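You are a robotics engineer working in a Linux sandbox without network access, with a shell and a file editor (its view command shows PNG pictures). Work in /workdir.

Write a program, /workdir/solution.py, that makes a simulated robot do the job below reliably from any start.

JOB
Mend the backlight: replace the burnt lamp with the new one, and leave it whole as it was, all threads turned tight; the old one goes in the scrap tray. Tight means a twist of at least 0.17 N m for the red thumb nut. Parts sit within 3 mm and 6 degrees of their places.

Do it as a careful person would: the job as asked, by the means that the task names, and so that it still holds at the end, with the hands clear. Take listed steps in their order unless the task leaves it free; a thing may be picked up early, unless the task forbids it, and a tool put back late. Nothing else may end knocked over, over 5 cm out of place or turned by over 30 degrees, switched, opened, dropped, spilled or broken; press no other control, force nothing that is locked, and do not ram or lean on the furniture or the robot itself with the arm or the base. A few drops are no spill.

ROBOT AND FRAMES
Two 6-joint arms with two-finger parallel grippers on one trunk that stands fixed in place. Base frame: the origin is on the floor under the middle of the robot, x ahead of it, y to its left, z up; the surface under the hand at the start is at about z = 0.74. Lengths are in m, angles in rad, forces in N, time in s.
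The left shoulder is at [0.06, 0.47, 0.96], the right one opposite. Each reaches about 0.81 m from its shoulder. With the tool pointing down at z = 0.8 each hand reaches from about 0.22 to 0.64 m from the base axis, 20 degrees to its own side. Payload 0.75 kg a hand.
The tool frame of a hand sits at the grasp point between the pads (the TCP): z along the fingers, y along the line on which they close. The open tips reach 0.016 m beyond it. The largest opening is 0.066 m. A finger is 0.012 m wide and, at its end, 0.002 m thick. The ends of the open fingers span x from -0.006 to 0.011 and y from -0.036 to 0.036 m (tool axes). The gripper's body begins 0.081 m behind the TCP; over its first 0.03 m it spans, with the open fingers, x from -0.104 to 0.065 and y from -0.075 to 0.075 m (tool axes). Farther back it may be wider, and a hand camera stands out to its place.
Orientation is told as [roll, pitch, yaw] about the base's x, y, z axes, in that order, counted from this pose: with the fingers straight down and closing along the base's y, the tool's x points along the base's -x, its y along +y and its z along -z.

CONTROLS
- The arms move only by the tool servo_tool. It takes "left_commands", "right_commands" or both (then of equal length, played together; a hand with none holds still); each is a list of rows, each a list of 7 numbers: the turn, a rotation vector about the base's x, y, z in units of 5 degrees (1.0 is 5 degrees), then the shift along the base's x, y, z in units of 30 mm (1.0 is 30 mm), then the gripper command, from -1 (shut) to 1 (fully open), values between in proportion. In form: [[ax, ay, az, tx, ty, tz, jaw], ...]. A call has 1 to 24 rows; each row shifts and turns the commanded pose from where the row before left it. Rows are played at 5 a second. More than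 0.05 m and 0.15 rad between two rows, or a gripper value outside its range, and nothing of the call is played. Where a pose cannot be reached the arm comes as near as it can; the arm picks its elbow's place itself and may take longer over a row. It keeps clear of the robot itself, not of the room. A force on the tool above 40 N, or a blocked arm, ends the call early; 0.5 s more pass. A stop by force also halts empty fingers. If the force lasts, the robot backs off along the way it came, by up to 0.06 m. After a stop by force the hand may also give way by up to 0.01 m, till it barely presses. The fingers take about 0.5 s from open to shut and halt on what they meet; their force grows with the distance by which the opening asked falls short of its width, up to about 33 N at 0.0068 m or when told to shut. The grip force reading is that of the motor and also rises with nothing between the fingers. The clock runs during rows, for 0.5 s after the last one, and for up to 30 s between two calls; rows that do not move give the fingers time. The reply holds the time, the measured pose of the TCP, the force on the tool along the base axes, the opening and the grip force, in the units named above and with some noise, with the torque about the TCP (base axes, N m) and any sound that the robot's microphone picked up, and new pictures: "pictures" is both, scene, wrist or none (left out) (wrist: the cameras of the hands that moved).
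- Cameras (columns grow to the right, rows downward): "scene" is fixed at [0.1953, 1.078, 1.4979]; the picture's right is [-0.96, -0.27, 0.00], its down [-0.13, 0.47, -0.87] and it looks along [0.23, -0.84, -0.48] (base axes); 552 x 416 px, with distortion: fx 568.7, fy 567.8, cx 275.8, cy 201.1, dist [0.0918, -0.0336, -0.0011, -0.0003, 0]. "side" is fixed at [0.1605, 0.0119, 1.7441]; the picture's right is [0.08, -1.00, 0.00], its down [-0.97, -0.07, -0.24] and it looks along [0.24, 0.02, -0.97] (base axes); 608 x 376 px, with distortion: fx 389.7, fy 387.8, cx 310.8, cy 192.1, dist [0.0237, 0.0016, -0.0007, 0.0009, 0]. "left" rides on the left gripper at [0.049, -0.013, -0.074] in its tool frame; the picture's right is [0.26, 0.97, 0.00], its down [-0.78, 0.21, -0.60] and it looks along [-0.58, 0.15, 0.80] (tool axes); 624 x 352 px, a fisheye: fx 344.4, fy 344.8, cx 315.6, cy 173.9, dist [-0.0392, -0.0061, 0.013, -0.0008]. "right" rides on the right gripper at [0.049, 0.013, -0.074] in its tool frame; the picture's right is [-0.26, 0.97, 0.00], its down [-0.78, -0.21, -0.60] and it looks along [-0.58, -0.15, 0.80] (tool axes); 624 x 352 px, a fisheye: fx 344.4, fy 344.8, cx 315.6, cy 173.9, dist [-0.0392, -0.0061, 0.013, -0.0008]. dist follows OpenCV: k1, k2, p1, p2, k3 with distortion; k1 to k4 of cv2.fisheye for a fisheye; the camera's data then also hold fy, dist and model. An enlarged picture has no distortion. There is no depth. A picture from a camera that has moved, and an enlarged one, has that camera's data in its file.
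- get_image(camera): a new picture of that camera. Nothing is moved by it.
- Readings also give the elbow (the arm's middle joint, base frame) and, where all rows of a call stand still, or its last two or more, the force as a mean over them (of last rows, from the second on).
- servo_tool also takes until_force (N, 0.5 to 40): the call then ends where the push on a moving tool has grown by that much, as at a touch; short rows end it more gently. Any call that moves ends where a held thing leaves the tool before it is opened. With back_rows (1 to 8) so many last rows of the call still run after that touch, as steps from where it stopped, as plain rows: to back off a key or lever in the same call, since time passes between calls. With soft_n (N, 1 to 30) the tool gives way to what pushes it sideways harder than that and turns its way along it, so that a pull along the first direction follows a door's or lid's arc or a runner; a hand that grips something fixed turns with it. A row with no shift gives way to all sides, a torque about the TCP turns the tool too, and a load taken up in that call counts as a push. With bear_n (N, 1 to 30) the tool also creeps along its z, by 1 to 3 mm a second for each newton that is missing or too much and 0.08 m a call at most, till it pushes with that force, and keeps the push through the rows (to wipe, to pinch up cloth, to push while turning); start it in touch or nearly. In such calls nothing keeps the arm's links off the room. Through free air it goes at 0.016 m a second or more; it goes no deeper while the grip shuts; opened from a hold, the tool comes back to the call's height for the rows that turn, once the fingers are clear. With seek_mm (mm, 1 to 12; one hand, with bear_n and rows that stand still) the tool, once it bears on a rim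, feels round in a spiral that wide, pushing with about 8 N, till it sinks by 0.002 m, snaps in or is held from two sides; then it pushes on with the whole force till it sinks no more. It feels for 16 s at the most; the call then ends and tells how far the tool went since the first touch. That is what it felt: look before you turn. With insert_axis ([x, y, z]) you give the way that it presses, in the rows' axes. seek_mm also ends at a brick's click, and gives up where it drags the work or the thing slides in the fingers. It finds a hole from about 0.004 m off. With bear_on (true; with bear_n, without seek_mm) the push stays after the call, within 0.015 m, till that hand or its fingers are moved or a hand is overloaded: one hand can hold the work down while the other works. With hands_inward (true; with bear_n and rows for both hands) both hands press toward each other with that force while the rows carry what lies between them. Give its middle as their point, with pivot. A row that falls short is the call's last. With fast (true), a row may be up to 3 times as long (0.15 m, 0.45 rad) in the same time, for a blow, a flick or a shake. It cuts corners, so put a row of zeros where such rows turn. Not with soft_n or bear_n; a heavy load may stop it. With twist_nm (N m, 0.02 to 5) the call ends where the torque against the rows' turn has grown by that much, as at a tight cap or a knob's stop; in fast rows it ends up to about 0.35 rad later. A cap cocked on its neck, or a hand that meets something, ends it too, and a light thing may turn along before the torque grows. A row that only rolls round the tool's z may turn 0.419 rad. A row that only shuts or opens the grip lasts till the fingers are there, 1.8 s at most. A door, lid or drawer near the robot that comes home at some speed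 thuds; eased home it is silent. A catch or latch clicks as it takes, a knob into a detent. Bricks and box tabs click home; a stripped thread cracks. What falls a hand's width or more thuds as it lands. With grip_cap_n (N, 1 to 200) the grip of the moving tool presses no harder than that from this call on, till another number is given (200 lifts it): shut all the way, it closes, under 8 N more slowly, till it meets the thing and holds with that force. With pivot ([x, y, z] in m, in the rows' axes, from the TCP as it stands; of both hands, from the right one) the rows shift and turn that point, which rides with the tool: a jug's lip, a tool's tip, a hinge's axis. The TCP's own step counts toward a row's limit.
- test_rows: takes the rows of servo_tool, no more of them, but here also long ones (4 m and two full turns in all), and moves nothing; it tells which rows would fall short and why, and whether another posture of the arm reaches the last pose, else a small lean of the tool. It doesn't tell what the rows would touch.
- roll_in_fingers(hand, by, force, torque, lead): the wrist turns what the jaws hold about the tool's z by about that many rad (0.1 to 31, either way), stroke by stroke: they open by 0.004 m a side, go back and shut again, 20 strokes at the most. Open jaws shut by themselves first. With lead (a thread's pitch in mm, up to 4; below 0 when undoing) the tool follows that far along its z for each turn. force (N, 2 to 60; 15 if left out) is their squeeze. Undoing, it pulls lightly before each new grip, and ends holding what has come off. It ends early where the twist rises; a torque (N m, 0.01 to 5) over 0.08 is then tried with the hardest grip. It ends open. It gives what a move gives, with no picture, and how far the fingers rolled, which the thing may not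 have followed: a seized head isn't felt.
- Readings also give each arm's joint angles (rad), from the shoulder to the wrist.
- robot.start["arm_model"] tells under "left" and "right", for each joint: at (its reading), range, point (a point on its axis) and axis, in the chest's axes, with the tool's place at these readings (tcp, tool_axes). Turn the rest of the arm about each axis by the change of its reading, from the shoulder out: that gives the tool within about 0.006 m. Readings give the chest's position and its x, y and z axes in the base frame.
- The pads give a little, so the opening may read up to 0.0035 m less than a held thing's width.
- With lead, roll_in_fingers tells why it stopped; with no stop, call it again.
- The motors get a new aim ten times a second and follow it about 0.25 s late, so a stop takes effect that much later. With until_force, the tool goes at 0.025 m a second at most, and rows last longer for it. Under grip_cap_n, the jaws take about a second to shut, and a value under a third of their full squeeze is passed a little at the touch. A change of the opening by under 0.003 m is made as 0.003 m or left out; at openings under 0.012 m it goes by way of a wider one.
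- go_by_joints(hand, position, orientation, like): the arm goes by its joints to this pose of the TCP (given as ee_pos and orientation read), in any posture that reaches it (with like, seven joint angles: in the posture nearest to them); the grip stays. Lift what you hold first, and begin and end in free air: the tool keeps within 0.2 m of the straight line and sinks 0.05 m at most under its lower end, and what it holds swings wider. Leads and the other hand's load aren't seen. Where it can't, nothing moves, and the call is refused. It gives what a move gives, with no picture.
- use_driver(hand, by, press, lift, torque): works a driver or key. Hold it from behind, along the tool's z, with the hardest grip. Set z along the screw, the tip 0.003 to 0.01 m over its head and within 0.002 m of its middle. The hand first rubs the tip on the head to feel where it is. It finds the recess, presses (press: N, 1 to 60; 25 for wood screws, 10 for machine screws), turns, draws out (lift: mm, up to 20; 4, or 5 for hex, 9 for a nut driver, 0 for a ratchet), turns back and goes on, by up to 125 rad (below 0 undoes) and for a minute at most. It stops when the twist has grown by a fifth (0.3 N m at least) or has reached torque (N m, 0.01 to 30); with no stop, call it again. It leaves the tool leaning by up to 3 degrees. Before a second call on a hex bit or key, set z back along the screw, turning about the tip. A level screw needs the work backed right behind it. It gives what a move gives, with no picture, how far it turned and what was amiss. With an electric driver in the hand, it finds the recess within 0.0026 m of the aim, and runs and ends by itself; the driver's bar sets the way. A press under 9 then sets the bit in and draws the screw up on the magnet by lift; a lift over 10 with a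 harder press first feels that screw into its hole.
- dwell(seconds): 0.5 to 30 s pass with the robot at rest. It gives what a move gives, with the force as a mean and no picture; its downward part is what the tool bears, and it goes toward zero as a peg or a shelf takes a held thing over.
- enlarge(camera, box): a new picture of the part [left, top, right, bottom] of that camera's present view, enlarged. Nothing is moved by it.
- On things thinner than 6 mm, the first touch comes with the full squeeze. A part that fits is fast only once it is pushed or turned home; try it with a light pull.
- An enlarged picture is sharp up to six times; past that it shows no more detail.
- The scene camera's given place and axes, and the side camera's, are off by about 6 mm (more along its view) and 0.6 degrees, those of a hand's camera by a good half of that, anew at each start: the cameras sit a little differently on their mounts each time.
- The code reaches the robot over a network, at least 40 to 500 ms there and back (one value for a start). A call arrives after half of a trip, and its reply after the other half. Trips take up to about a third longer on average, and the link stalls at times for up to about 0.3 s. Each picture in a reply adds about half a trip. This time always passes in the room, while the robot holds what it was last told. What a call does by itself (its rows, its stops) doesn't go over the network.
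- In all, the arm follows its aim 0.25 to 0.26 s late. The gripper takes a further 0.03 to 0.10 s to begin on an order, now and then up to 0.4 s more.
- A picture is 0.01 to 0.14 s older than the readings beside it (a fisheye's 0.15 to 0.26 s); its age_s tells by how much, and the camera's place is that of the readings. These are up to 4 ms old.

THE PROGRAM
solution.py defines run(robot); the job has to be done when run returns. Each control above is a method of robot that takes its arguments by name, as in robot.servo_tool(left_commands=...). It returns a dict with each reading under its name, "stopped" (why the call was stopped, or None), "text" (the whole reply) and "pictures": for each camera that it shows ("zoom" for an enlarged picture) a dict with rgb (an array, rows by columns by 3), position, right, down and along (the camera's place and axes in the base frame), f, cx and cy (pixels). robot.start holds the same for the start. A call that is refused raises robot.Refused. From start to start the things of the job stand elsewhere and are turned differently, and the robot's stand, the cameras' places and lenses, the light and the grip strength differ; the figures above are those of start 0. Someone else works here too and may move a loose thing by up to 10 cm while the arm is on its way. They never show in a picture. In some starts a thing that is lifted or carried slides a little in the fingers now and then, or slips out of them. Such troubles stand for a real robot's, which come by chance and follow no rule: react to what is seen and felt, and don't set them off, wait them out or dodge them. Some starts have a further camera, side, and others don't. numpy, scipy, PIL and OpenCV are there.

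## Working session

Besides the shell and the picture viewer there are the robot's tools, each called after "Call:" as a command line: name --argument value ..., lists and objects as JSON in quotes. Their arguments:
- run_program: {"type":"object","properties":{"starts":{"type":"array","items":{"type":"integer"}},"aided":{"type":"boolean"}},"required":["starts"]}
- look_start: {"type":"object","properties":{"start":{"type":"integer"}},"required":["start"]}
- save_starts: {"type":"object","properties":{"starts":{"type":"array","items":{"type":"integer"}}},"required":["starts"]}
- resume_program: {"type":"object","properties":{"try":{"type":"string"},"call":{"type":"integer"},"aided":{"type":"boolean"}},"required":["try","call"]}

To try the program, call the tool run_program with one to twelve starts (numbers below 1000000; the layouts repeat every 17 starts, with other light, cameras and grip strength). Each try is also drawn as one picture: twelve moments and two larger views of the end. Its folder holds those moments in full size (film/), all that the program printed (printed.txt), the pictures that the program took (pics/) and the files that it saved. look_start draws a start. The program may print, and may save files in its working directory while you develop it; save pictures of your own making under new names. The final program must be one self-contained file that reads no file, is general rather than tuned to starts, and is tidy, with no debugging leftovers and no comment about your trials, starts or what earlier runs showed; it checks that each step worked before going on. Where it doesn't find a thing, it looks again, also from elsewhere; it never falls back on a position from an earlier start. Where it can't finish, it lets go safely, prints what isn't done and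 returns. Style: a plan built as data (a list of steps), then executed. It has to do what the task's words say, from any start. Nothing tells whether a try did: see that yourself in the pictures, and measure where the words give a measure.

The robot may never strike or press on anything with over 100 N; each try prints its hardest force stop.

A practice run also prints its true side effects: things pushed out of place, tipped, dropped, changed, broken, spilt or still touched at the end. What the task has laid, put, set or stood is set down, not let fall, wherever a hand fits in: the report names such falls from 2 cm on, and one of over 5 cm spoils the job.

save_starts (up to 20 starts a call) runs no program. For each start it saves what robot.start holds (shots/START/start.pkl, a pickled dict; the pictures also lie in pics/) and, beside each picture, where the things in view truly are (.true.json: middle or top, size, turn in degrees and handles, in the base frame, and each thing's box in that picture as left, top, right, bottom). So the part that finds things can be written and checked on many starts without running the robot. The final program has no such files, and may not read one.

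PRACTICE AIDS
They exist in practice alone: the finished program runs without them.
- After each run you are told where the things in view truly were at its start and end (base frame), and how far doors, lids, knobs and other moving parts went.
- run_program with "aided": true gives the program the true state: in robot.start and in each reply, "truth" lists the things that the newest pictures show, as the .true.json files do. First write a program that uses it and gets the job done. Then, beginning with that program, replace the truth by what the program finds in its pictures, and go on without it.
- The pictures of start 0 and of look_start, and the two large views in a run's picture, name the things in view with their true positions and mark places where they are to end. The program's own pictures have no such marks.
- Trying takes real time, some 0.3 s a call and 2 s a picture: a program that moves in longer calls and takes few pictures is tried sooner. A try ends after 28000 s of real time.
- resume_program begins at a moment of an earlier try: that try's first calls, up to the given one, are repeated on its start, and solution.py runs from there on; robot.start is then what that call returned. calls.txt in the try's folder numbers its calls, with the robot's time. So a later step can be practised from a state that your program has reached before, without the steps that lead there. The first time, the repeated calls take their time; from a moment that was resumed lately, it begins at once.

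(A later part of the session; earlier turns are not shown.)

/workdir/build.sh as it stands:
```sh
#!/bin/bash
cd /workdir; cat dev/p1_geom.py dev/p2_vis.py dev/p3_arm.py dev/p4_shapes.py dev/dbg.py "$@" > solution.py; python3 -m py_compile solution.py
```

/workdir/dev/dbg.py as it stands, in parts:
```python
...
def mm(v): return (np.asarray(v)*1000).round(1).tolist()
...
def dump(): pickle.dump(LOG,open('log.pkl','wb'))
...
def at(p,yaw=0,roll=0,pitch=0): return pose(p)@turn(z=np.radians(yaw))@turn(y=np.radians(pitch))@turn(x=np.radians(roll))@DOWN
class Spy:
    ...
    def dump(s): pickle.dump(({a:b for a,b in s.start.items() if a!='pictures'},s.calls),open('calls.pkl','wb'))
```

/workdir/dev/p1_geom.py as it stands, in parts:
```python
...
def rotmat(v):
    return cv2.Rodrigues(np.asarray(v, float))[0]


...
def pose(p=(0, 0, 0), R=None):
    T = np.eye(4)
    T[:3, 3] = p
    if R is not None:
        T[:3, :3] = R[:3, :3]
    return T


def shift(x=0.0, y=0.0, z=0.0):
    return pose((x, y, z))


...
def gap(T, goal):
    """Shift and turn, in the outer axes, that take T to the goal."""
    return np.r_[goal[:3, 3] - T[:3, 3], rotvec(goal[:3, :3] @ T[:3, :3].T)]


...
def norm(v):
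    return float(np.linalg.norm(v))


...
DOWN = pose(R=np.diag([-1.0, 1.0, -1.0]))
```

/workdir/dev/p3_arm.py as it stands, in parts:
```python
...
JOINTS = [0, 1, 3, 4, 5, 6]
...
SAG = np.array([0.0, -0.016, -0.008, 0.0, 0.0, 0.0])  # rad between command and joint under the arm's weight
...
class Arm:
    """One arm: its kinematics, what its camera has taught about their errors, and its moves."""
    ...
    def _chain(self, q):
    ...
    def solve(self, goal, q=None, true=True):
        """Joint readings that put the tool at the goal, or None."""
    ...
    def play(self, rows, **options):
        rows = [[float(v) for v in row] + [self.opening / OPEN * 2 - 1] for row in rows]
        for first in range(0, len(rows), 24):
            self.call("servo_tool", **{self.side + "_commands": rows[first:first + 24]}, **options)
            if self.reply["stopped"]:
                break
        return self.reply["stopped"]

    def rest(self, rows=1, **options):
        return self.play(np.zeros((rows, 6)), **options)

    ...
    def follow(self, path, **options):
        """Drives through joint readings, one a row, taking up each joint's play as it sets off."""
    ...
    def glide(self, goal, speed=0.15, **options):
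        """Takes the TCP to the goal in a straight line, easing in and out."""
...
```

```bash
cd /workdir && cat > dev/lib.py <<'EOF'
import pickle,numpy as np
exec(''.join(open('/workdir/dev/'+f).read() for f in ('p1_geom.py','p2_vis.py','p3_arm.py','p4_shapes.py','dbg.py')))
class Fake:
    def __init__(s,start): s.start=start
def rd(r,side): return pose(r[side+'_ee_pos'],Rotation.from_euler('xyz',r[side+'_orientation']).as_matrix()@DOWN[:3,:3])
EOF
cat > dev/a7.py <<'EOF'
from lib import *
start,calls=pickle.load(open('/workdir/runs/009_start2/calls.pkl','rb'))
L=Arm(Fake(start),'left'); C=rd(start,'left')
for i,(n,k,r) in enumerate(calls):
    for row in k['left_commands']:
        C=pose(C[:3,3]+0.03*np.array(row[3:6]),rotmat(np.radians(5)*np.array(row[:3]))@C[:3,:3])
    q=np.array(r['left_joint angles'])[JOINTS]; qc=L.solve(C,q,true=False)
    g=gap(L._chain(q)[0],rd(r,'left'))
    if i==1: q0=q
    if i>0: print(i,'q',(1000*(q-q0)).round(0).astype(int),'cmd-q',(1000*(qc-q)).round(0).astype(int),'cart',(1000*gap(rd(r,'left'),C)).round(1), 'incons',(1000*np.array([norm(g[:3]),norm(g[3:])])).round(1))
EOF
cd dev && python3 a7.py
```

```text
1 q [0 0 0 0 0 0] cmd-q [  3  13 -18 -12   1   2] cart [ 4.3 -1.7 -1.6  7.1 -9.9 -4.2] incons [0.7 1. ]
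2 q [-11  28 -49   0  15 -13] cmd-q [  4  15 -21 -12   8   4] cart [ 3.5 -1.5 -1.1  9.6 -5.5 -4.2] incons [0.5 2.1]
3 q [-11  33 -56   0  17 -13] cmd-q [  3  11 -16 -12   7   3] cart [ 2.9 -1.  -1.2  9.6 -5.5 -2.2] incons [0.7 1.8]
4 q [-11  33 -56   0  17 -13] cmd-q [  3  12 -17 -12   8   3] cart [ 3.2 -1.  -1.2  9.6 -5.5 -2.2] incons [0.7 1.8]
5 q [-11  33 -56   0  19 -14] cmd-q [  3  13 -19 -12   6   4] cart [ 3.4 -0.9 -1.2  9.6 -5.5 -2.2] incons [0.4 0.6]
6 q [-12  36 -59   0  19 -16] cmd-q [  3  11 -17 -12   7   5] cart [ 2.9 -0.8  0.1  9.6 -5.6 -0.2] incons [0.5 0.9]
7 q [-12  38 -63   0  21 -16] cmd-q [  3   9 -15 -12   6   5] cart [ 2.8 -0.7 -0.6  9.6 -5.6 -0.2] incons [0.4 1. ]
8 q [-12  38 -63   0  21 -16] cmd-q [  3  10 -17 -12   7   5] cart [ 2.9 -0.7 -0.7  9.6 -5.6 -0.2] incons [0.3 1. ]
9 q [-12  38 -64   0  21 -16] cmd-q [  2  11 -17 -12   7   4] cart [ 3.1 -0.7 -0.7  9.6 -5.6 -0.2] incons [0.3 1.1]
10 q [-12  38 -64   0  21 -16] cmd-q [  2  12 -19 -12   8   4] cart [ 3.3 -0.6 -0.7  9.6 -5.6 -0.2] incons [0.1 1.1]
11 q [-12  38 -64   0  21 -16] cmd-q [  2  13 -21 -12   9   4] cart [ 3.6 -0.6 -0.5  9.6 -5.6 -0.2] incons [0.2 1.1]
12 q [-12  40 -64   0  21 -16] cmd-q [  1  12 -22 -12   9   4] cart [ 3.8 -0.6 -0.5  9.6 -5.6 -0.2] incons [0.9 1.6]
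13 q [-12  40 -66   0  21 -16] cmd-q [  1  13 -22 -12  10   3] cart [ 3.9 -0.5 -0.6  9.6 -5.6 -0.2] incons [0.4 1.1]
14 q [-12  42 -70   0  22 -16] cmd-q [  1  12 -20 -12  10   3] cart [ 3.4 -0.3 -0.4  9.6 -5.6 -0.2] incons [0.4 1.8]
15 q [-12  43 -70   0  22 -16] cmd-q [  1  12 -21 -12  10   3] cart [ 3.6 -0.2 -0.4  9.6 -5.6 -0.2] incons [0.6 1.1]
16 q [-12  43 -71   0  22 -16] cmd-q [  0  13 -22 -12  11   2] cart [ 3.8 -0.2 -0.4 10.6 -3.8 -1.1] incons [0.4 0.6]
17 q [-12  47 -77   0  24 -16] cmd-q [  0  10 -17 -12  10   2] cart [ 3.4  0.3  0.  10.6 -3.8 -1.1] incons [0.5 0.6]
18 q [-12  47 -77   0  24 -16] cmd-q [  0  11 -19 -12  11   2] cart [ 3.6  0.3  0.  11.5 -4.3 -0.1] incons [0.4 1.1]
19 q [-14  49 -80   0  24 -20] cmd-q [  1  10 -18 -12  11   5] cart [ 3.1 -0.1  0.2  9.6 -5.5 -1.2] incons [0.6 3.4]
20 q [-16  50 -80   0  26 -20] cmd-q [  3  10 -19 -12  10   5] cart [ 2.9 -0.5  0.2 10.5 -6.  -2.2] incons [0.7 1.4]
21 q [-16  50 -82   0  26 -20] cmd-q [  3  11 -19 -12  11   5] cart [ 3.3 -0.6  0.1  9.6 -5.5 -2.2] incons [0.7 2. ]
22 q [-16  50 -82   0  28 -20] cmd-q [  2  11 -21 -12   9   4] cart [ 3.5 -0.5  0.1 11.3 -6.5 -2.1] incons [0.4 2.1]
23 q [-16  54 -85   0  28 -20] cmd-q [  2   8 -19 -12  10   4] cart [ 3.2 -0.2  0.7 11.3 -6.5 -1.1] incons [0.7 2.2]
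24 q [-16  54 -87   0  28 -20] cmd-q [  2   9 -19 -12  11   4] cart [ 3.4 -0.2  0.7 11.3 -6.5 -1.1] incons [0.5 1.7]
25 q [-16  54 -87   0  28 -20] cmd-q [  1  10 -21 -12  11   3] cart [ 3.6 -0.2  0.6 12.3 -4.8 -0.1] incons [0.4 2.3]
26 q [-16  54 -87   0  28 -20] cmd-q [  1  11 -22 -12  12   3] cart [ 3.8 -0.1  0.6 12.3 -4.8 -0.1] incons [0.4 2.3]
27 q [-16  57 -92   0  29 -20] cmd-q [  1   9 -19 -12  12   3] cart [ 3.2  0.5  0.8 10.4 -6.1 -0.2] incons [0.3 1.9]
28 q [-16  68 -89   0  12 -20] cmd-q [  1   8  -5 -12   2   3] cart [ 1.3  1.5 -3.6 14.8 -0.5 -1.1] incons [1.  2.8]
29 q [-16  68 -87   0  10 -20] cmd-q [  1   8  -7 -12   3   3] cart [ 1.8  1.4 -3.  14.3 -1.4 -1.1] incons [0.7 2.1]
30 q [-16  68 -87   0  10 -20] cmd-q [  1   9  -6 -12   3   3] cart [ 1.8  1.2 -3.1 14.3 -1.4 -1.1] incons [0.5 2.1]
31 q [-17  68 -87   0  10 -21] cmd-q [  2   9  -6 -12   2   4] cart [ 1.6  0.8 -2.6 12.5 -2.6 -1.1] incons [0.5 0.8]
32 q [-17  70 -87   0   8 -21] cmd-q [  2   7  -5 -12   3   4] cart [ 1.5  0.7 -2.5 12.5 -2.6 -1.1] incons [0.5 0.8]
33 q [-17  70 -87   0   8 -21] cmd-q [  2   8  -5 -12   2   4] cart [ 1.5  0.7 -2.7 12.5 -2.6 -1.1] incons [0.5 0.8]
34 q [-17  70 -85   0   5 -21] cmd-q [  2   8  -6 -12   4   4] cart [ 0.9  1.  -2.5 13.5 -0.9 -1.1] incons [0.3 0.7]
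35 q [-17  71 -84   0   0 -21] cmd-q [  2   7  -7 -12   9   4] cart [ 0.9  1.  -1.8 14.8 -0.5 -0.1] incons [0.5 2.1]
36 q [-17  71 -84   0   0 -21] cmd-q [  2   8  -6 -12   8   4] cart [ 0.9  0.9 -1.9 14.8 -0.5 -0.1] incons [0.6 2.1]
37 q [-17  71 -82   0   0 -21] cmd-q [  2   8  -8 -12   7   4] cart [ 1.   0.9 -2.  14.8 -0.5 -0.1] incons [0.2 1.6]
38 q [-17  71 -82   0   0 -21] cmd-q [  2   8  -7 -12   6   4] cart [ 1.2  0.6 -2.1 14.8 -0.5 -0.1] incons [0.4 1.6]
39 q [-17  73 -82   0   0 -21] cmd-q [  2   7  -7 -12   5   4] cart [ 1.1  0.6 -1.3 13.3 -3.1 -0.1] incons [0.3 1.7]
40 q [-17  73 -82   0   0 -21] cmd-q [  2   7  -7 -12   5   4] cart [ 1.   0.6 -1.5 12.5 -2.6 -2.1] incons [0.4 1.5]
41 q [-17  73 -82   0   0 -21] cmd-q [  2   7  -6 -12   4   4] cart [ 1.   0.5 -1.6 12.5 -2.6 -2.1] incons [0.6 1.5]
42 q [-17  75 -82   0  -2 -21] cmd-q [  2   6  -6 -12   5   4] cart [ 1.1  0.5 -1.6 13.  -1.7 -2.1] incons [0.7 1.5]
43 q [-17  75 -82   0  -2 -21] cmd-q [  2   6  -5 -12   4   4] cart [ 1.2  0.5 -1.7 12.5 -2.6 -2.1] incons [0.6 1.5]
44 q [-17  75 -80   0  -4 -21] cmd-q [  2   6  -7 -12   5   4] cart [ 1.   0.5 -1.8 13.  -1.7 -2.1] incons [0.7 1.5]
45 q [-17  75 -80   0  -4 -21] cmd-q [  2   7  -6 -12   5   4] cart [ 1.1  0.4 -1.9 13.  -1.7 -2.1] incons [0.6 1.5]
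46 q [-17  75 -80   0  -4 -21] cmd-q [  2   7  -6 -12   4   4] cart [ 1.2  0.4 -1.8 12.5 -2.6 -2.1] incons [0.6 1.5]
47 q [-19  75 -80   0  -4 -23] cmd-q [  4   7  -5 -12   3   6] cart [ 0.7  0.  -2.  12.5 -2.6 -2.1] incons [0.3 1.5]
48 q [-19  77 -80   0  -4 -23] cmd-q [  4   6  -5 -12   2   6] cart [ 0.7  0.  -2.1 12.5 -2.6 -2.1] incons [0.7 2.1]
49 q [-19  77 -80   0  -4 -23] cmd-q [  4   6  -4 -12   1   6] cart [ 0.7  0.  -2.3 12.5 -2.6 -2.1] incons [0.6 2.1]
50 q [-19  77 -77   0  -9 -23] cmd-q [  4   6  -7 -12   6   6] cart [ 0.7 -0.1 -1.6 13.  -1.7 -2.1] incons [0.5 1.5]
51 q [-19  77 -77   0  -9 -23] cmd-q [  4   7  -6 -12   5   6] cart [ 0.8 -0.1 -1.7 13.  -1.7 -2.1] incons [0.4 1.5]
52 q [-19  77 -77   0  -9 -23] cmd-q [  4   7  -6 -12   4   6] cart [ 0.8 -0.2 -1.8 12.5 -2.6 -2.1] incons [0.4 1.6]
53 q [-19  77 -77   0  -9 -23] cmd-q [  4   7  -6 -12   3   7] cart [ 0.9 -0.1 -1.8 12.5 -2.6 -2.1] incons [0.5 1.6]
54 q [-19  82 -77  -2  -4   1] cmd-q [  4   3  -6 -10  -1  13] cart [ 1.6 -1.1  0.1  7.4 -9.7  4.8] incons [0.4 2. ]
55 q [-19  82 -78  -2  -4   1] cmd-q [  4   3  -5 -10  -1  14] cart [ 1.5 -1.1  0.   7.4 -9.7  6.3] incons [0.4 2.1]
56 q [-19  82 -78   0  -4   5] cmd-q [  4   3  -5 -12  -1  12] cart [ 1.5 -0.9  0.1  8.3 -7.9  4.8] incons [0.4 1.4]
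57 q [-19  82 -78   0  -6   5] cmd-q [  4   3  -5 -12   1  13] cart [ 1.1 -0.7  0.2  8.8 -7.   6.3] incons [0.4 0.8]
58 q [-19  82 -78   0  -6   5] cmd-q [  4   3  -5 -12   1  15] cart [ 1.1 -0.7  0.3  8.8 -7.   7.8] incons [0.4 0.8]
59 q [-19  82 -78   0  -6   5] cmd-q [  4   3  -5 -12   1  16] cart [ 1.1 -0.7  0.3  8.8 -7.   9.3] incons [0.4 0.8]
60 q [-19  82 -78   0  -6   5] cmd-q [  4   3  -5 -12   1  18] cart [ 1.1 -0.7  0.4  8.8 -7.  10.8] incons [0.4 0.8]
61 q [-19  84 -78   0  -6   8] cmd-q [  4   1  -6 -12   2  16] cart [ 1.3 -0.5  0.4  9.7 -9.7  8.3] incons [0.8 1.8]
62 q [-19  84 -77   0  -7   8] cmd-q [  4   1  -7 -12   3  18] cart [ 1.4 -0.6  0.7  9.7 -9.7  7.8] incons [0.8 3. ]
63 q [-19  84 -77  -3  -7  17] cmd-q [ 4  1 -7 -9  3 10] cart [ 0.9 -1.2  0.7  4.9 -5.9  2.3] incons [0.8 2.1]
64 q [-19  84 -77  -3  -7  19] cmd-q [ 4  1 -7 -9  3 10] cart [ 1.  -1.   0.7  4.9 -5.9  2.8] incons [0.8 1.7]
65 q [-19  84 -77  -3  -7  24] cmd-q [ 4  1 -7 -9  3  6] cart [ 1.2 -0.8  0.8  6.7 -6.8 -1.7] incons [0.7 1.7]
66 q [-19  84 -77  -3  -7  24] cmd-q [ 4  1 -7 -9  3  8] cart [ 1.2 -0.8  0.8  6.7 -6.8 -0.2] incons [0.7 1.7]
67 q [-19  84 -77  -2  -7  24] cmd-q [  4   1  -7 -10   3   9] cart [ 1.2 -0.8  0.9  6.7 -6.8  1.3] incons [0.6 1.4]
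68 q [-19  84 -75  -2  -9  24] cmd-q [  4   1  -9 -10   5  11] cart [ 1.3 -0.9  1.7  6.7 -6.8  2.8] incons [0.4 1.5]
69 q [-19  84 -75  -2 -11  24] cmd-q [  4   1  -9 -10   7  12] cart [ 1.4 -1.   1.9  6.7 -6.8  4.3] incons [0.6 1.5]
70 q [-19  84 -75  -2 -11  24] cmd-q [  4   1  -9 -10   7  14] cart [ 1.4 -1.   1.9  6.7 -6.8  5.8] incons [0.6 1.5]
71 q [-19  84 -75  -2 -11  28] cmd-q [  4   1  -9 -10   7  11] cart [ 1.4 -0.8  2.   6.7 -6.8  4.3] incons [0.5 1.2]
72 q [-19  84 -75  -2 -11  28] cmd-q [  4   1  -9 -10   7  13] cart [ 1.5 -0.9  2.   6.7 -6.8  5.8] incons [0.6 1.2]
73 q [-19  84 -73  -2 -11  28] cmd-q [  4   1 -11 -10   7  14] cart [ 1.8 -1.   2.2  5.8 -8.6  7.3] incons [0.6 1.1]
74 q [-19  84 -73   0  -9  31] cmd-q [  4   1 -11 -12   5  13] cart [  2.1  -1.    2.3   7.2 -10.4   4.8] incons [0.4 0.4]
75 q [-19  84 -73   0  -9  31] cmd-q [  4   1 -11 -12   5  14] cart [  2.1  -1.    2.3   7.2 -10.3   5.3] incons [0.4 1.4]
76 q [-19  84 -73   0  -9  31] cmd-q [  4   1 -11 -12   5  16] cart [  2.1  -1.    2.3   7.2 -10.3   6.8] incons [0.4 1.4]
77 q [-19  84 -73   0  -9  31] cmd-q [  4   1 -11 -12   5  17] cart [  2.1  -1.    2.2   7.2 -10.3   8.3] incons [0.5 1.4]
78 q [-19  84 -73   0  -7  35] cmd-q [  4   1 -11 -12   3  15] cart [  2.3  -1.    2.2   7.2 -10.3   5.8] incons [0.4 2.5]
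79 q [-19  84 -73   0  -6  35] cmd-q [  4   1 -11 -12   2  16] cart [  2.8  -1.3   2.3   6.4 -12.1   7.3] incons [0.5 1.8]
80 q [ -24   98 -104   17   33   35] cmd-q [  3   6 -14 -13   3   5] cart [ 2.4 -0.9  0.4  8.8 -8.9 -2.1] incons [0.8 1.6]
81 q [ -26  101 -111   17   34   33] cmd-q [  4   4  -8 -12   4   6] cart [ 1.3 -0.9  0.6 10.6 -8.3 -2.2] incons [0.4 2.4]
82 q [ -26  103 -111   19   34   33] cmd-q [  4   3 -10 -13   6   6] cart [ 1.2 -0.9  0.7 10.6 -6.8 -2.2] incons [0.9 0.7]
83 q [ -26  103 -111   19   36   33] cmd-q [  4   4 -12 -12   6   5] cart [ 1.1 -0.8  0.7 10.6 -5.3 -2.2] incons [1.  2.7]
84 q [ -26  104 -113   19   36   33] cmd-q [  3   4 -12 -11   8   5] cart [ 0.9 -0.7  1.  10.6 -3.8 -2.2] incons [0.7 1.7]
85 q [ -26  104 -113   19   36   33] cmd-q [  3   5 -13 -11  11   4] cart [ 0.9 -0.6  1.  10.6 -2.3 -2.2] incons [0.6 1.7]
86 q [ -26  104 -118   23   47   33] cmd-q [  3   6 -10 -14   2   4] cart [ 2.2 -0.5  0.2 10.2 -8.4 -3.3] incons [0.5 1.1]
87 q [ -26  104 -118   23   47   33] cmd-q [  3   7 -12 -13   4   3] cart [ 2.1 -0.4  0.2 10.2 -6.9 -3.3] incons [0.5 1.1]
88 q [ -26  104 -118   23   47   33] cmd-q [  2   8 -13 -12   6   3] cart [ 2.  -0.4  0.2 10.2 -5.4 -3.3] incons [0.6 1.1]
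89 q [ -26  106 -120   23   47   33] cmd-q [  2   7 -13 -11   8   2] cart [ 2.  -0.4  0.6 10.2 -6.1 -3.4] incons [0.6 1.4]
90 q [ -26  106 -120   23   47   33] cmd-q [  2   8 -15 -11  10   2] cart [ 1.9 -0.3  0.7 10.2 -4.6 -3.4] incons [0.6 1.4]
91 q [ -26  113 -129   26   57   31] cmd-q [  1   2  -8 -13   2   3] cart [ 2.2  0.   1.2  8.1 -9.8 -3.5] incons [0.6 1.8]
92 q [ -28  113 -129   26   57   31] cmd-q [  3   2  -9 -12   4   3] cart [ 1.9 -0.4  1.2  8.  -8.3 -3.5] incons [0.2 0.5]
93 q [ -28  113 -129   26   57   31] cmd-q [  3   3 -11 -11   6   2] cart [ 1.9 -0.3  1.2  8.  -6.8 -3.5] incons [0.1 0.5]
94 q [ -28  113 -129   26   57   31] cmd-q [  2   4 -13 -10   8   2] cart [ 1.7 -0.7  1.3  8.  -5.3 -3.5] incons [0.5 0.5]
95 q [ -28  113 -131   26   57   31] cmd-q [  2   5 -12 -10  10   1] cart [ 1.6 -0.7  1.3  8.  -3.8 -3.5] incons [1.  1.9]
96 q [ -30  113 -132   28   64   29] cmd-q [  4   6 -13 -11   5   3] cart [  2.7  -1.3   0.9   8.5 -10.4  -3.7] incons [0.9 3.3]
97 q [ -30  115 -134   30   69   29] cmd-q [  4   5 -13 -12   2   2] cart [  2.7  -1.4   0.4   7.7 -10.7  -5.8] incons [0.5 1.3]
98 q [ -30  115 -134   30   69   29] cmd-q [  3   6 -15 -11   4   2] cart [ 2.6 -1.4  0.4  7.7 -9.2 -5.8] incons [0.6 1.3]
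99 q [ -31  115 -136   30   69   29] cmd-q [  4   7 -14 -11   6   1] cart [ 2.5 -1.4  0.4  7.6 -5.4 -5.7] incons [0.6 0.9]
100 q [ -31  115 -136   30   69   29] cmd-q [  4   8 -16 -10   8   1] cart [ 2.4 -1.3  0.4  7.6 -3.9 -5.7] incons [0.5 0.9]
101 q [ -31  115 -136   30   69   29] cmd-q [  3   9 -18  -9  10   0] cart [ 2.4 -1.3  0.4  7.6 -2.4 -5.7] incons [0.5 0.9]
102 q [ -31  120 -146   31   80   28] cmd-q [  3   5 -10  -9   1   1] cart [ 2.5 -0.9  0.6  6.4 -8.1 -5.9] incons [0.9 1.4]
103 q [ -31  120 -146   31   80   28] cmd-q [  3   6 -11  -8   3   0] cart [ 2.2 -1.2  0.6  6.3 -6.6 -5.9] incons [0.8 1.4]
104 q [ -31  122 -146   31   80   28] cmd-q [  2   5 -13  -8   5   0] cart [ 2.  -1.1  0.3  6.3 -5.1 -5.9] incons [0.6 2.1]
105 q [ -31  122 -146   31   80   28] cmd-q [  2   6 -15  -7   7  -1] cart [ 2.  -1.   0.3  6.3 -3.6 -5.9] incons [0.6 2.1]
106 q [ -30  127 -146   33   82   28] cmd-q [  1   1 -15  -9   5  -1] cart [ 3.1 -0.1  2.7  3.2 -9.9 -1.9] incons [0.9 2.9]
107 q [ -31  127 -155   33   85   24] cmd-q [ 2  1 -6 -9  2  3] cart [ 1.9  0.   0.9  5.9 -6.7 -0.9] incons [0.6 0.5]
108 q [ -33  127 -162   33   90   22] cmd-q [ 4  1  1 -9 -3  5] cart [ 0.6  0.  -0.8  7.2 -6.3 -1. ] incons [0.9 1.5]
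109 q [ -31  129 -157   33   85   21] cmd-q [ 2 -1 -4 -9  2  6] cart [ 0.9  0.   1.   7.2 -6.3  1. ] incons [0.4 1.2]
110 q [ -31  129 -150   33   83   21] cmd-q [  2  -1 -11  -9   4   6] cart [  2.2  -0.8   2.9   5.  -10.8   1. ] incons [0.5 1.4]
111 q [ -35  129 -148   33   82   19] cmd-q [  6  -1 -13  -9   5   8] cart [  1.6  -2.5   3.6   5.  -10.8  -1. ] incons [0.4 2. ]
112 q [ -33  150 -155   33   85   17] cmd-q [  4 -22  -6  -9   2  10] cart [  2.6  -2.2  12.7  -5.2 -26.9   3. ] incons [0.3 1. ]
113 q [ -37  153 -164   33   90   14] cmd-q [  8 -25   3  -9  -3  13] cart [  1.1  -2.7  12.1  -5.2 -26.9   4. ] incons [1. 2.]
114 q [ -33  153 -164   35   90   17] cmd-q [  4 -25   3 -11  -3  10] cart [  1.8  -1.7  11.6  -5.2 -26.9   2. ] incons [0.8 2.6]
115 q [ -35  159 -169   33   92   15] cmd-q [  6 -31   8  -9  -5  12] cart [  0.7  -1.4  12.9  -5.2 -26.9   4. ] incons [0.8 1.4]
116 q [ -33  167 -195   33  110   17] cmd-q [  4 -39  34  -9 -23  10] cart [ -1.5   0.1  10.2  -6.1 -28.7   3. ] incons [0.4 1.5]
117 q [ -37  148 -157   33   90   12] cmd-q [  8 -20  -4  -9  -3  15] cart [  2.   -3.9  11.   -5.2 -26.9   4. ] incons [0.4 0.9]
118 q [ -37  152 -162   30   97   24] cmd-q [  8 -24   1  -6 -10   3] cart [  1.8  -4.2  11.  -10.9 -29.7  -5.7] incons [0.7 1.4]
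119 q [ -35  153 -164   33   96   24] cmd-q [  6 -25   3  -9  -9   3] cart [  2.   -3.5  11.8  -9.1 -30.6  -5.8] incons [0.7 1.3]
120 q [ -40  155 -160   35   92   21] cmd-q [ 11 -27  -1 -11  -5   6] cart [  1.5  -4.7  13.3  -6.4 -34.1  -6.1] incons [0.6 1.9]
121 q [ -33  153 -159   28   89   28] cmd-q [  4 -25  -2  -4  -2  -1] cart [  2.4  -2.7  13.2 -12.2 -25.7  -5.5] incons [0.5 0.9]
122 q [ -33  159 -174   31   97   28] cmd-q [  4 -31  13  -7 -10  -1] cart [  0.9  -1.6  11.6  -8.7 -27.4  -5.8] incons [0.7 0.9]
123 q [ -33  164 -183   31  108   28] cmd-q [  4 -36  22  -7 -21  -1] cart [  0.5  -1.4  11.5 -10.8 -31.9  -7.8] incons [0.4 2.3]
```

```bash
cd /workdir && cat > dev/e5.py <<'EOF'
def run(robot):
    robot=Spy(robot)
    L=Arm(robot,'left')
    G=at([0.475,0.208,0.88],-30); L.glide(G)
    def rep(tag,G):
        q=L.solve(G); print(tag,'miss',mm(gap(L.tool,G)[:3]),'joints',mm(q-L.q))
    down=np.sign(L.solve(shift(z=-0.005)@G)-L.solve(G))
    s=np.array([1,down[1],down[2],1,down[4],1]); E=np.eye(6)[5]*0.025
    for b,rows,rests in ((0.008,2,1),(0.008,1,0),(0.004,2,1)):
        print('b',b,rows,rests)
        for i in range(5):
            G2=shift(*(0.0005*np.array([np.cos(i*2),np.sin(i*2),0])))@G
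            q=L.solve(G2)
            L.follow([q-s*b-E*(rows+2),q-s*b-E*(rows+1)]+[q-s*b*(1-t/rows)-E*(rows+1-t) for t in np.arange(1,rows+1)]+[q]*(1+rests)); rep('  it',G2)
        L.rest(3); rep('  rest',G2)
        G3=shift(z=-0.005)@G2; q=L.solve(G3); q0=L.solve(G2); q1=L.q
        L.follow([q1+(q-q0)*t*[0,1,1,0,1,0] for t in (0.33,0.67,1,1)]); rep('  down5',G3)
        G4=shift(z=-0.010)@G2; q0=q; q=L.solve(G4); q1=L.q
        L.follow([q1+(q-q0)*t*[0,1,1,0,1,0] for t in (0.33,0.67,1,1)]); rep('  down10',G4)
        L.glide(G)
    print('no back-off')
    for i in range(12):
        if i%4==0: G2=shift(*(0.003*np.array([np.cos(i*2),np.sin(i*2),0])))@G
        q=L.solve(G2); q=np.where(np.abs(q-L.q)>5e-4,q,L.q)
        L.follow([q-2*E,q-E,q]); rep('  it%d'%(i%4),G2)
    print('small steps')
    for j in range(5):
        out=[]
        q=L.q.copy(); q[j]+=0.015*s[j]; L.follow([q-E,q])
        for i in range(8):
            q0=L.q.copy(); d=np.zeros(6); d[j]=0.001*s[j]; P=[L._chain(q0+SAG+L.lead+x)[0] for x in (0,d-E,d)]
            L.play([np.r_[st[3:]/np.radians(5),st[:3]/0.03] for st in (gap(P[0],P[1]),gap(P[1],P[2]))]); out.append((L.q-q0)[j]*s[j])
        print(j,mm(out))
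        L.glide(G)
    robot.dump()
EOF
./build.sh dev/e5.py
```

```text
(no output)
```

Call:
run_program --starts '[2]' --aided true

```text
start 2: the program ran to its end; ended at 107 s after 90 calls; force stops 0; side effects: none; picture: runs/010_start2/film.png
truly, at the start (base frame, m): new lamp middle [0.342, -0.13, 0.753], turned -7.0 degrees; white reflector middle [0.475, 0.14, 0.774], turned -90.0 degrees; blue diffuser frame middle [0.475, 0.14, 0.788], turned -90.0 degrees; opal pane middle [0.475, 0.14, 0.796], turned -90.0 degrees; wooden field frame middle [0.475, 0.14, 0.806], turned -90.0 degrees; red thumb nut middle [0.475, 0.208, 0.819], turned -90.0 degrees; red thumb nut middle [0.475, 0.072, 0.819], turned -90.0 degrees; scrap tray top [0.52, -0.095, 0.752], turned 90.0 degrees; backlight base middle [0.475, 0.14, 0.786], turned -90.0 degrees; repair kit board middle [0.45, 0.14, 0.748], turned -90.0 degrees; scrap tray middle [0.52, -0.095, 0.76], turned -90.0 degrees; backlight leaflet middle [0.748, 0.089, 0.873], turned -81.0 degrees
truly, at the end (base frame, m): new lamp middle [0.342, -0.13, 0.753], turned -7.0 degrees; white reflector middle [0.475, 0.14, 0.774], turned -90.0 degrees; blue diffuser frame middle [0.475, 0.14, 0.788], turned -90.0 degrees; opal pane middle [0.475, 0.14, 0.796], turned -90.0 degrees; wooden field frame middle [0.475, 0.14, 0.806], turned -90.0 degrees; red thumb nut middle [0.475, 0.208, 0.819], turned -90.0 degrees; red thumb nut middle [0.475, 0.072, 0.819], turned -90.0 degrees; scrap tray top [0.52, -0.095, 0.752], turned 90.0 degrees; backlight base middle [0.475, 0.14, 0.786], turned -90.0 degrees; repair kit board middle [0.45, 0.14, 0.748], turned -90.0 degrees; backlight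 leaflet middle [0.748, 0.089, 0.873], turned -81.0 degrees; scrap tray middle [0.52, -0.095, 0.76], turned -90.0 degrees
0.6, 0.2, 2.5] joints [0.4, -5.4, 0.4, -0.4, 4.9, 5.7]
  rest miss [-0.4, 0.2, 2.8] joints [0.8, -5.3, -0.8, -1.7, 5.6, 6.4]
  down5 miss [-1.0, 0.6, 0.5] joints [0.7, -3.7, 4.6, -2.0, 0.2, 4.9]
  down10 miss [-0.7, 0.5, 0.3] joints [0.7, -2.9, 4.0, -2.1, -0.6, 4.9]
b 0.008 1 0
  it miss [-0.0, 2.1, -1.0] joints [-3.6, 5.5, -5.9, 0.0, 12.6, -2.8]
  it miss [0.2, -1.0, -1.6] joints [2.0, 3.7, -0.7, -1.3, -3.9, 5.7]
  it miss [-0.1, -2.6, 0.7] joints [3.5, -0.2, -2.2, 2.8, -3.0, -0.8]
  it miss [-1.3, 1.3, 1.3] joints [-1.5, -9.8, 12.4, 1.8, -6.1, -2.3]
  it miss [-0.2, 2.2, -1.7] joints [-3.6, 3.6, -0.2, 0.1, 5.6, -2.1]
  rest miss [-0.1, 2.2, -1.4] joints [-3.7, 3.2, -0.6, 0.1, 6.0, -2.2]
  down5 miss [-0.0, 2.0, -1.8] joints [-3.5, 3.2, 0.9, 0.2, 2.7, -3.4]
  down10 miss [-0.1, 2.4, -2.3] joints [-4.1, 4.9, -0.5, 0.2, 5.4, -3.8]
b 0.004 2 1
  it miss [-0.2, -1.5, 2.0] joints [4.6, 5.4, -16.5, -4.7, 19.6, 9.3]
  it miss [3.9, -1.1, 2.7] joints [0.6, 0.2, -10.1, -7.9, -4.0, -2.1]
  it miss [2.0, 1.2, 1.8] joints [-3.6, -2.4, -2.3, -1.8, -0.7, -5.2]
  it miss [3.0, 0.5, 3.8] joints [-4.0, -4.8, -5.3, -0.5, -1.4, -2.1]
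  it miss [1.7, 1.0, 3.9] joints [-1.6, -6.5, -2.7, -5.3, 2.2, 7.5]
  rest miss [1.8, 0.9, 4.0] joints [-1.5, -6.4, -3.1, -5.3, 2.4, 7.6]
  down5 miss [2.8, 1.2, 5.9] joints [-3.6, -9.7, -4.2, -4.1, 2.1, 5.3]
  down10 miss [2.8, 1.4, 5.3] joints [-4.0, -8.6, -4.0, -4.0, 2.0, 3.0]
no back-off
  it0 miss [-1.8, 1.9, -1.5] joints [-0.0, 2.3, 1.2, -3.3, 9.9, -5.7]
  it1 miss [0.6, -2.6, 2.2] joints [2.7, 2.1, -11.6, 3.0, 7.4, 5.2]
  it2 miss [2.6, -1.5, -0.1] joints [0.7, 1.9, -3.2, -2.4, -10.8, 2.8]
  it3 miss [-2.8, 1.6, -0.6] joints [-0.1, 2.5, -2.5, 1.0, 19.1, -7.6]
  it0 miss [3.5, -2.9, 0.8] joints [3.1, 0.8, -4.2, -4.6, -16.3, 1.6]
  it1 miss [-3.2, 2.0, -1.4] joints [-0.6, 0.4, 4.2, 1.8, 12.3, -2.8]
  it2 miss [2.3, -0.8, 1.4] joints [-0.4, -1.8, -2.0, -1.8, -8.4, 2.1]
  it3 miss [-3.8, 0.2, -0.6] joints [2.8, -1.1, 4.0, 2.2, 11.0, 7.6]
  it0 miss [2.4, -0.4, -0.2] joints [-0.9, -1.3, 2.8, -2.9, -15.0, -5.5]
  it1 miss [-2.9, -1.2, 0.8] joints [2.9, 0.7, -4.2, 6.4, 15.1, -3.1]
  it2 miss [2.6, -1.1, 0.1] joints [0.1, 1.1, -2.3, -3.0, -10.9, 2.7]
  it3 miss [-3.0, 0.1, -1.6] joints [0.0, 1.2, 3.3, 8.1, 7.5, -1.2]
small steps
0 [0.1, -0.2, 0.3, 2.0, 1.8, -0.4, 1.8, 0.2]
1 [4.8, 1.1, 1.8, 0.5, 0.1, 1.8, 1.1, 0.6]
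2 [1.6, 7.2, -0.3, 2.0, 3.5, 3.9, 2.4, 0.6]
3 [0.3, 1.9, 0.1, 1.5, 1.8, 0.1, 1.9, 0.1]
4 [4.6, -2.3, 0.6, 0.1, -0.9, 0.2, 6.6, 1.7]
```

```bash
cd /workdir && head -30 runs/010_start2/printed.txt
```

```text
b 0.008 2 1
  it miss [0.7, 3.3, 2.7] joints [-7.7, -9.7, 7.3, 3.0, -1.3, -2.2]
  it miss [-0.1, -0.8, -0.7] joints [2.1, 0.7, 1.3, -1.5, -4.3, 1.1]
  it miss [-0.6, -1.5, -0.2] joints [4.8, 5.5, -8.9, -3.8, 9.8, 5.9]
  it miss [0.2, 1.0, -0.8] joints [-3.0, -0.6, 3.8, 2.9, -3.6, -7.2]
  it miss [-0.6, 0.2, 2.5] joints [0.4, -5.4, 0.4, -0.4, 4.9, 5.7]
  rest miss [-0.4, 0.2, 2.8] joints [0.8, -5.3, -0.8, -1.7, 5.6, 6.4]
  down5 miss [-1.0, 0.6, 0.5] joints [0.7, -3.7, 4.6, -2.0, 0.2, 4.9]
  down10 miss [-0.7, 0.5, 0.3] joints [0.7, -2.9, 4.0, -2.1, -0.6, 4.9]
b 0.008 1 0
  it miss [-0.0, 2.1, -1.0] joints [-3.6, 5.5, -5.9, 0.0, 12.6, -2.8]
  it miss [0.2, -1.0, -1.6] joints [2.0, 3.7, -0.7, -1.3, -3.9, 5.7]
  it miss [-0.1, -2.6, 0.7] joints [3.5, -0.2, -2.2, 2.8, -3.0, -0.8]
  it miss [-1.3, 1.3, 1.3] joints [-1.5, -9.8, 12.4, 1.8, -6.1, -2.3]
  it miss [-0.2, 2.2, -1.7] joints [-3.6, 3.6, -0.2, 0.1, 5.6, -2.1]
  rest miss [-0.1, 2.2, -1.4] joints [-3.7, 3.2, -0.6, 0.1, 6.0, -2.2]
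  down5 miss [-0.0, 2.0, -1.8] joints [-3.5, 3.2, 0.9, 0.2, 2.7, -3.4]
  down10 miss [-0.1, 2.4, -2.3] joints [-4.1, 4.9, -0.5, 0.2, 5.4, -3.8]
b 0.004 2 1
  it miss [-0.2, -1.5, 2.0] joints [4.6, 5.4, -16.5, -4.7, 19.6, 9.3]
  it miss [3.9, -1.1, 2.7] joints [0.6, 0.2, -10.1, -7.9, -4.0, -2.1]
  it miss [2.0, 1.2, 1.8] joints [-3.6, -2.4, -2.3, -1.8, -0.7, -5.2]
  it miss [3.0, 0.5, 3.8] joints [-4.0, -4.8, -5.3, -0.5, -1.4, -2.1]
  it miss [1.7, 1.0, 3.9] joints [-1.6, -6.5, -2.7, -5.3, 2.2, 7.5]
  rest miss [1.8, 0.9, 4.0] joints [-1.5, -6.4, -3.1, -5.3, 2.4, 7.6]
  down5 miss [2.8, 1.2, 5.9] joints [-3.6, -9.7, -4.2, -4.1, 2.1, 5.3]
  down10 miss [2.8, 1.4, 5.3] joints [-4.0, -8.6, -4.0, -4.0, 2.0, 3.0]
no back-off
  it0 miss [-1.8, 1.9, -1.5] joints [-0.0, 2.3, 1.2, -3.3, 9.9, -5.7]
  it1 miss [0.6, -2.6, 2.2] joints [2.7, 2.1, -11.6, 3.0, 7.4, 5.2]
```

```bash
cd /workdir/dev && sed -i 's#runs/009_start2#runs/010_start2#' a7.py && python3 a7.py | cut -c1-120 | sed -n '1,39p'; python3 - <<'EOF'
import pickle
s,c=pickle.load(open('/workdir/runs/010_start2/calls.pkl','rb'))
print(c[3][2]['text']); print(s['text'][:3000])
EOF
```

```text
1 q [0 0 0 0 0 0] cmd-q [ 1  6 -3 -9  0 12] cart [ 1.1  0.5 -2.8  9.8 -1.3  6.2] incons [0.7 2.1]
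2 q [-11 -14  11   5   1  -3] cmd-q [  4   8  -2 -11  -5  13] cart [ 1.  -0.3 -3.5  9.4 -3.9  4.8] incons [0.3 1.1]
3 q [-11 -17  19   6 -12  -7] cmd-q [  8  13 -11 -14   5  19] cart [ 0.4 -1.9 -3.7 16.4 -0.3  4.4] incons [0.5 3.1]
4 q [-6 -9  2  0  1  5] cmd-q [  6  12  -6 -12   3  12] cart [ 0.6 -0.9 -4.5 13.3  0.7  1.1] incons [1.  1.5]
5 q [-9 -7 11  5 -9 -7] cmd-q [  6   7  -6 -14   7  16] cart [-0.1 -0.7 -2.  13.4  0.2  6.8] incons [0.7 2.3]
6 q [-9 -7 12  5 -9 -7] cmd-q [  6   7  -7 -14   7  16] cart [ 0.1 -0.8 -1.7 15.2 -0.9  6.8] incons [0.6 1.6]
7 q [ -9  -2  14   5 -16  -7] cmd-q [  6   8  -3 -14   1  16] cart [-0.4 -0.3 -4.  16.2  0.9  4.8] incons [0.8 2.8]
8 q [ -9   2  21   5 -30  -7] cmd-q [  6  11  -3 -14   2  17] cart [-0.1 -0.4 -4.2 15.2 -0.9  4.9] incons [0.5 2.3]
9 q [-7 -5  9 -6  5  9] cmd-q [  6 -24 -13 -12   5   7] cart [  3.7  -3.   14.9  -7.1 -31.7  -2.5] incons [0.6 1.3]
10 q [ -6 -16  12   3 -14   0] cmd-q [  4   8  -6 -12   6  12] cart [ 1.   0.5 -2.3 13.1  1.2  3.2] incons [0.9 0.6]
11 q [-11 -17  12   5   1  -7] cmd-q [  5  12  -7 -14   2  16] cart [ 1.2 -0.6 -3.9 14.  -0.3  6.9] incons [0.4 1.7]
12 q [-11 -12  12   0   0   0] cmd-q [  9  12 -10 -10   0  16] cart [ 1.  -3.1 -3.2  8.6 -4.   3.1] incons [0.6 0.6]
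13 q [-7  0 -5  1  5  0] cmd-q [ 7  2  1 -8 -7 14] cart [-0.3 -1.8 -1.9  5.3 -5.9  2.8] incons [0.7 1.9]
14 q [ -6 -17  12   3  -9   0] cmd-q [ 4  6  2 -8 -1 11] cart [-0.5  0.4 -3.6  9.8  1.4  4.7] incons [0.5 0.8]
15 q [ -6 -17  12   3  -9   0] cmd-q [ 4  6  2 -8 -1 11] cart [-0.4  0.4 -3.3  9.8  1.4  4.7] incons [0.7 0.8]
16 q [ -6 -10  18   3 -19   2] cmd-q [ 4  6  2 -8 -4  9] cart [-0.3  0.2 -3.7  8.8 -0.3  3.7] incons [0.5 1.8]
17 q [ -6  -5  26   3 -35   2] cmd-q [ 4  7  0 -8 -1  9] cart [-0.3  0.5 -4.2 10.4  2.3  3.7] incons [0.9 1.8]
18 q [-11  -9   7   5  10  -3] cmd-q [  0 -22  -7 -10  -2   6] cart [  4.6  -0.8  13.   -9.3 -30.4   4. ] incons [0.2 2.
19 q [-12 -16  23   8 -21 -10] cmd-q [  7   9 -12 -13   6  19] cart [ 0.9 -2.2 -1.2 12.6 -3.3  8.1] incons [0.7 0.5]
20 q [ -9 -14  23  10   1   0] cmd-q [  8  10 -11 -15   2  18] cart [ 1.2 -2.  -2.  13.8 -6.7  3.5] incons [0.3 1.8]
21 q [ -4 -10  12   5  -2   4] cmd-q [  5   8  -2 -11   2  14] cart [-0.1 -0.3 -3.  11.7  0.4  3.7] incons [0.5 0.9]
22 q [-4 -5 12  3  0  0] cmd-q [ 4  4 -6 -9  0 11] cart [ 1.1 -1.1 -1.   7.5 -5.   2.5] incons [0.5 1.6]
23 q [-7 -7 14  8 -6 -9] cmd-q [  7   4  -3 -14   3  18] cart [-0.  -0.7 -0.9 13.1 -5.3  6.3] incons [0.4 1.4]
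24 q [-7 -7 14  8 -6 -9] cmd-q [  7   4  -3 -14   3  18] cart [ 0.1 -0.8 -0.8 13.1 -5.3  6.3] incons [0.6 1.4]
25 q [ -6   3  23   8 -19  -7] cmd-q [  6   7  -3 -14   1  16] cart [ 0.3 -0.  -2.8 12.5 -2.8  6.3] incons [0.5 1.9]
26 q [ -4   9  28   8 -32  -5] cmd-q [  4   7  -2 -14   1  14] cart [ 0.4  0.1 -3.4 13.6 -1.1  4.4] incons [0.9 1.3]
27 q [-6 -2  0  0 10  4] cmd-q [  1 -29  -3 -13  -1  13] cart [  4.3   0.6  14.5  -5.7 -32.3   8.7] incons [1.  2.7]
28 q [-11  -5  -7   6  -6   2] cmd-q [ -1 -26  -1 -12  -2  12] cart [  4.    0.6  13.   -5.2 -30.5   9.2] incons [0.5 1.
29 q [-14  -5   7   0  -4 -10] cmd-q [  2   0  -4 -13   8  18] cart [ 0.4  1.4  0.5 12.8 -2.6 10.8] incons [0.6 0.7]
30 q [-12  -5  -2   5  14  -7] cmd-q [  6   2  -7 -11  -3  20] cart [  1.8  -2.2   0.5   5.2 -12.3  10.3] incons [0.5 0.
31 q [-11  -5  -2   1 -16   2] cmd-q [  6   4 -10 -14   5  14] cart [ 1.4 -1.1  0.  11.6 -8.1  1.5] incons [0.9 2.4]
32 q [-16 -19  25   8  10  -9] cmd-q [  4 -21  -1 -14  -2  16] cart [  2.5  -0.3  10.   -0.9 -24.8   5.9] incons [0.3 2.
33 q [-12 -19  18   1 -19  -3] cmd-q [  6   6 -10 -14  -1  12] cart [  2.1  -1.3  -0.5   9.6 -10.2   1.5] incons [0.6 1.
34 q [-12 -17  23   5   1  -9] cmd-q [  0   5  -3 -11   3  15] cart [ 1.4  1.8 -1.3 10.7 -2.1  9.6] incons [0.2 1.7]
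35 q [-16 -17  18   1 -18 -14] cmd-q [  4 -22 -10 -14   2  22] cart [  4.   -1.   12.9  -4.3 -30.6  13.8] incons [0.8 1.
36 q [ -2 -17  19   6   7   9] cmd-q [  4 -23   1 -12   0  16] cart [  1.1  -0.8  10.1  -2.5 -24.4   6.8] incons [0.5 0.
37 q [ -6 -19  25  -4 -23   7] cmd-q [  2 -22  -2  -9   2  13] cart [  2.3  -0.3  11.1  -3.9 -23.5   8.1] incons [0.4 1.
38 q [ -4 -19  23   6   3   0] cmd-q [  6   4 -12 -12   3  16] cart [ 2.5 -1.7  0.9  6.9 -9.7  6. ] incons [0.7 0.5]
39 q [ -4 -19  18  -6 -16   4] cmd-q [  6   6  -9 -10   0  15] cart [ 2.2 -1.7 -0.7  5.9 -9.8  5.7] incons [0.9 1.3]
t: 7.6
left_ee_pos: [0.4752, 0.2092, 0.8802]
left_orientation: [-0.004, -0.007, -0.523]
left_ft_force: [-1.0, 1.1, 2.3]
left_ft_torque: [0.06, 0.0, -0.01]
left_gripper_width: 0.066
left_gripper_force: 0.1
left_joint angles: [0.56, 0.552, 0.0, 1.375, 0.003, 1.21, 0.033]
left_elbow: [0.2359, 0.3601, 1.184]
right_ee_pos: [0.3397, -0.0929, 1.0392]
right_orientation: [-0.011, 0.012, 0.007]
right_ft_force: [-1.2, -1.2, -0.7]
right_ft_torque: [0.09, -0.01, 0.02]
right_gripper_width: 0.066
right_gripper_force: 0.1
right_joint angles: [0.932, 0.408, 0.0, 1.072, 0.003, 1.677, 0.925]
right_elbow: [0.1641, -0.3309, 1.2119]
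left joints allow a turn about the tool's z of: [2.967, -2.967]
chest position: [0.0002, -0.0001, 0.9599]
chest axes: [[1.0, 0.0, 0.0], [0.0, 1.0, 0.0], [0.0, 0.0, 1.0]]
t: 0.0
left_ee_pos: [0.3619, 0.2072, 0.9941]
left_orientation: [0.009, 0.012, -0.002]
left_ft_force: [-0.8, 0.5, 0.0]
left_ft_torque: [-0.02, -0.02, 0.0]
left_gripper_width: 0.066
left_gripper_force: 0.1
left_joint angles: [0.716, 0.164, 0.0, 1.581, 0.002, 1.41, 0.712]
left_elbow: [0.1409, 0.3989, 1.2462]
right_ee_pos: [0.3398, -0.0927, 1.039]
right_orientation: [-0.011, 0.012, 0.007]
right_ft_force: [0.8, -0.1, -0.1]
right_ft_torque: [-0.05, 0.01, -0.01]
right_gripper_width: 0.066
right_gripper_force: 0.1
right_joint angles: [0.932, 0.408, 0.0, 1.073, 0.003, 1.677, 0.925]
right_elbow: [0.1641, -0.3309, 1.2119]
chest position: [0.0002, -0.0001, 0.9599]
chest axes: [[1.0, 0.0004, 0.0], [-0.0004, 1.0, 0.0], [0.0, 0.0, 1.0]]
```

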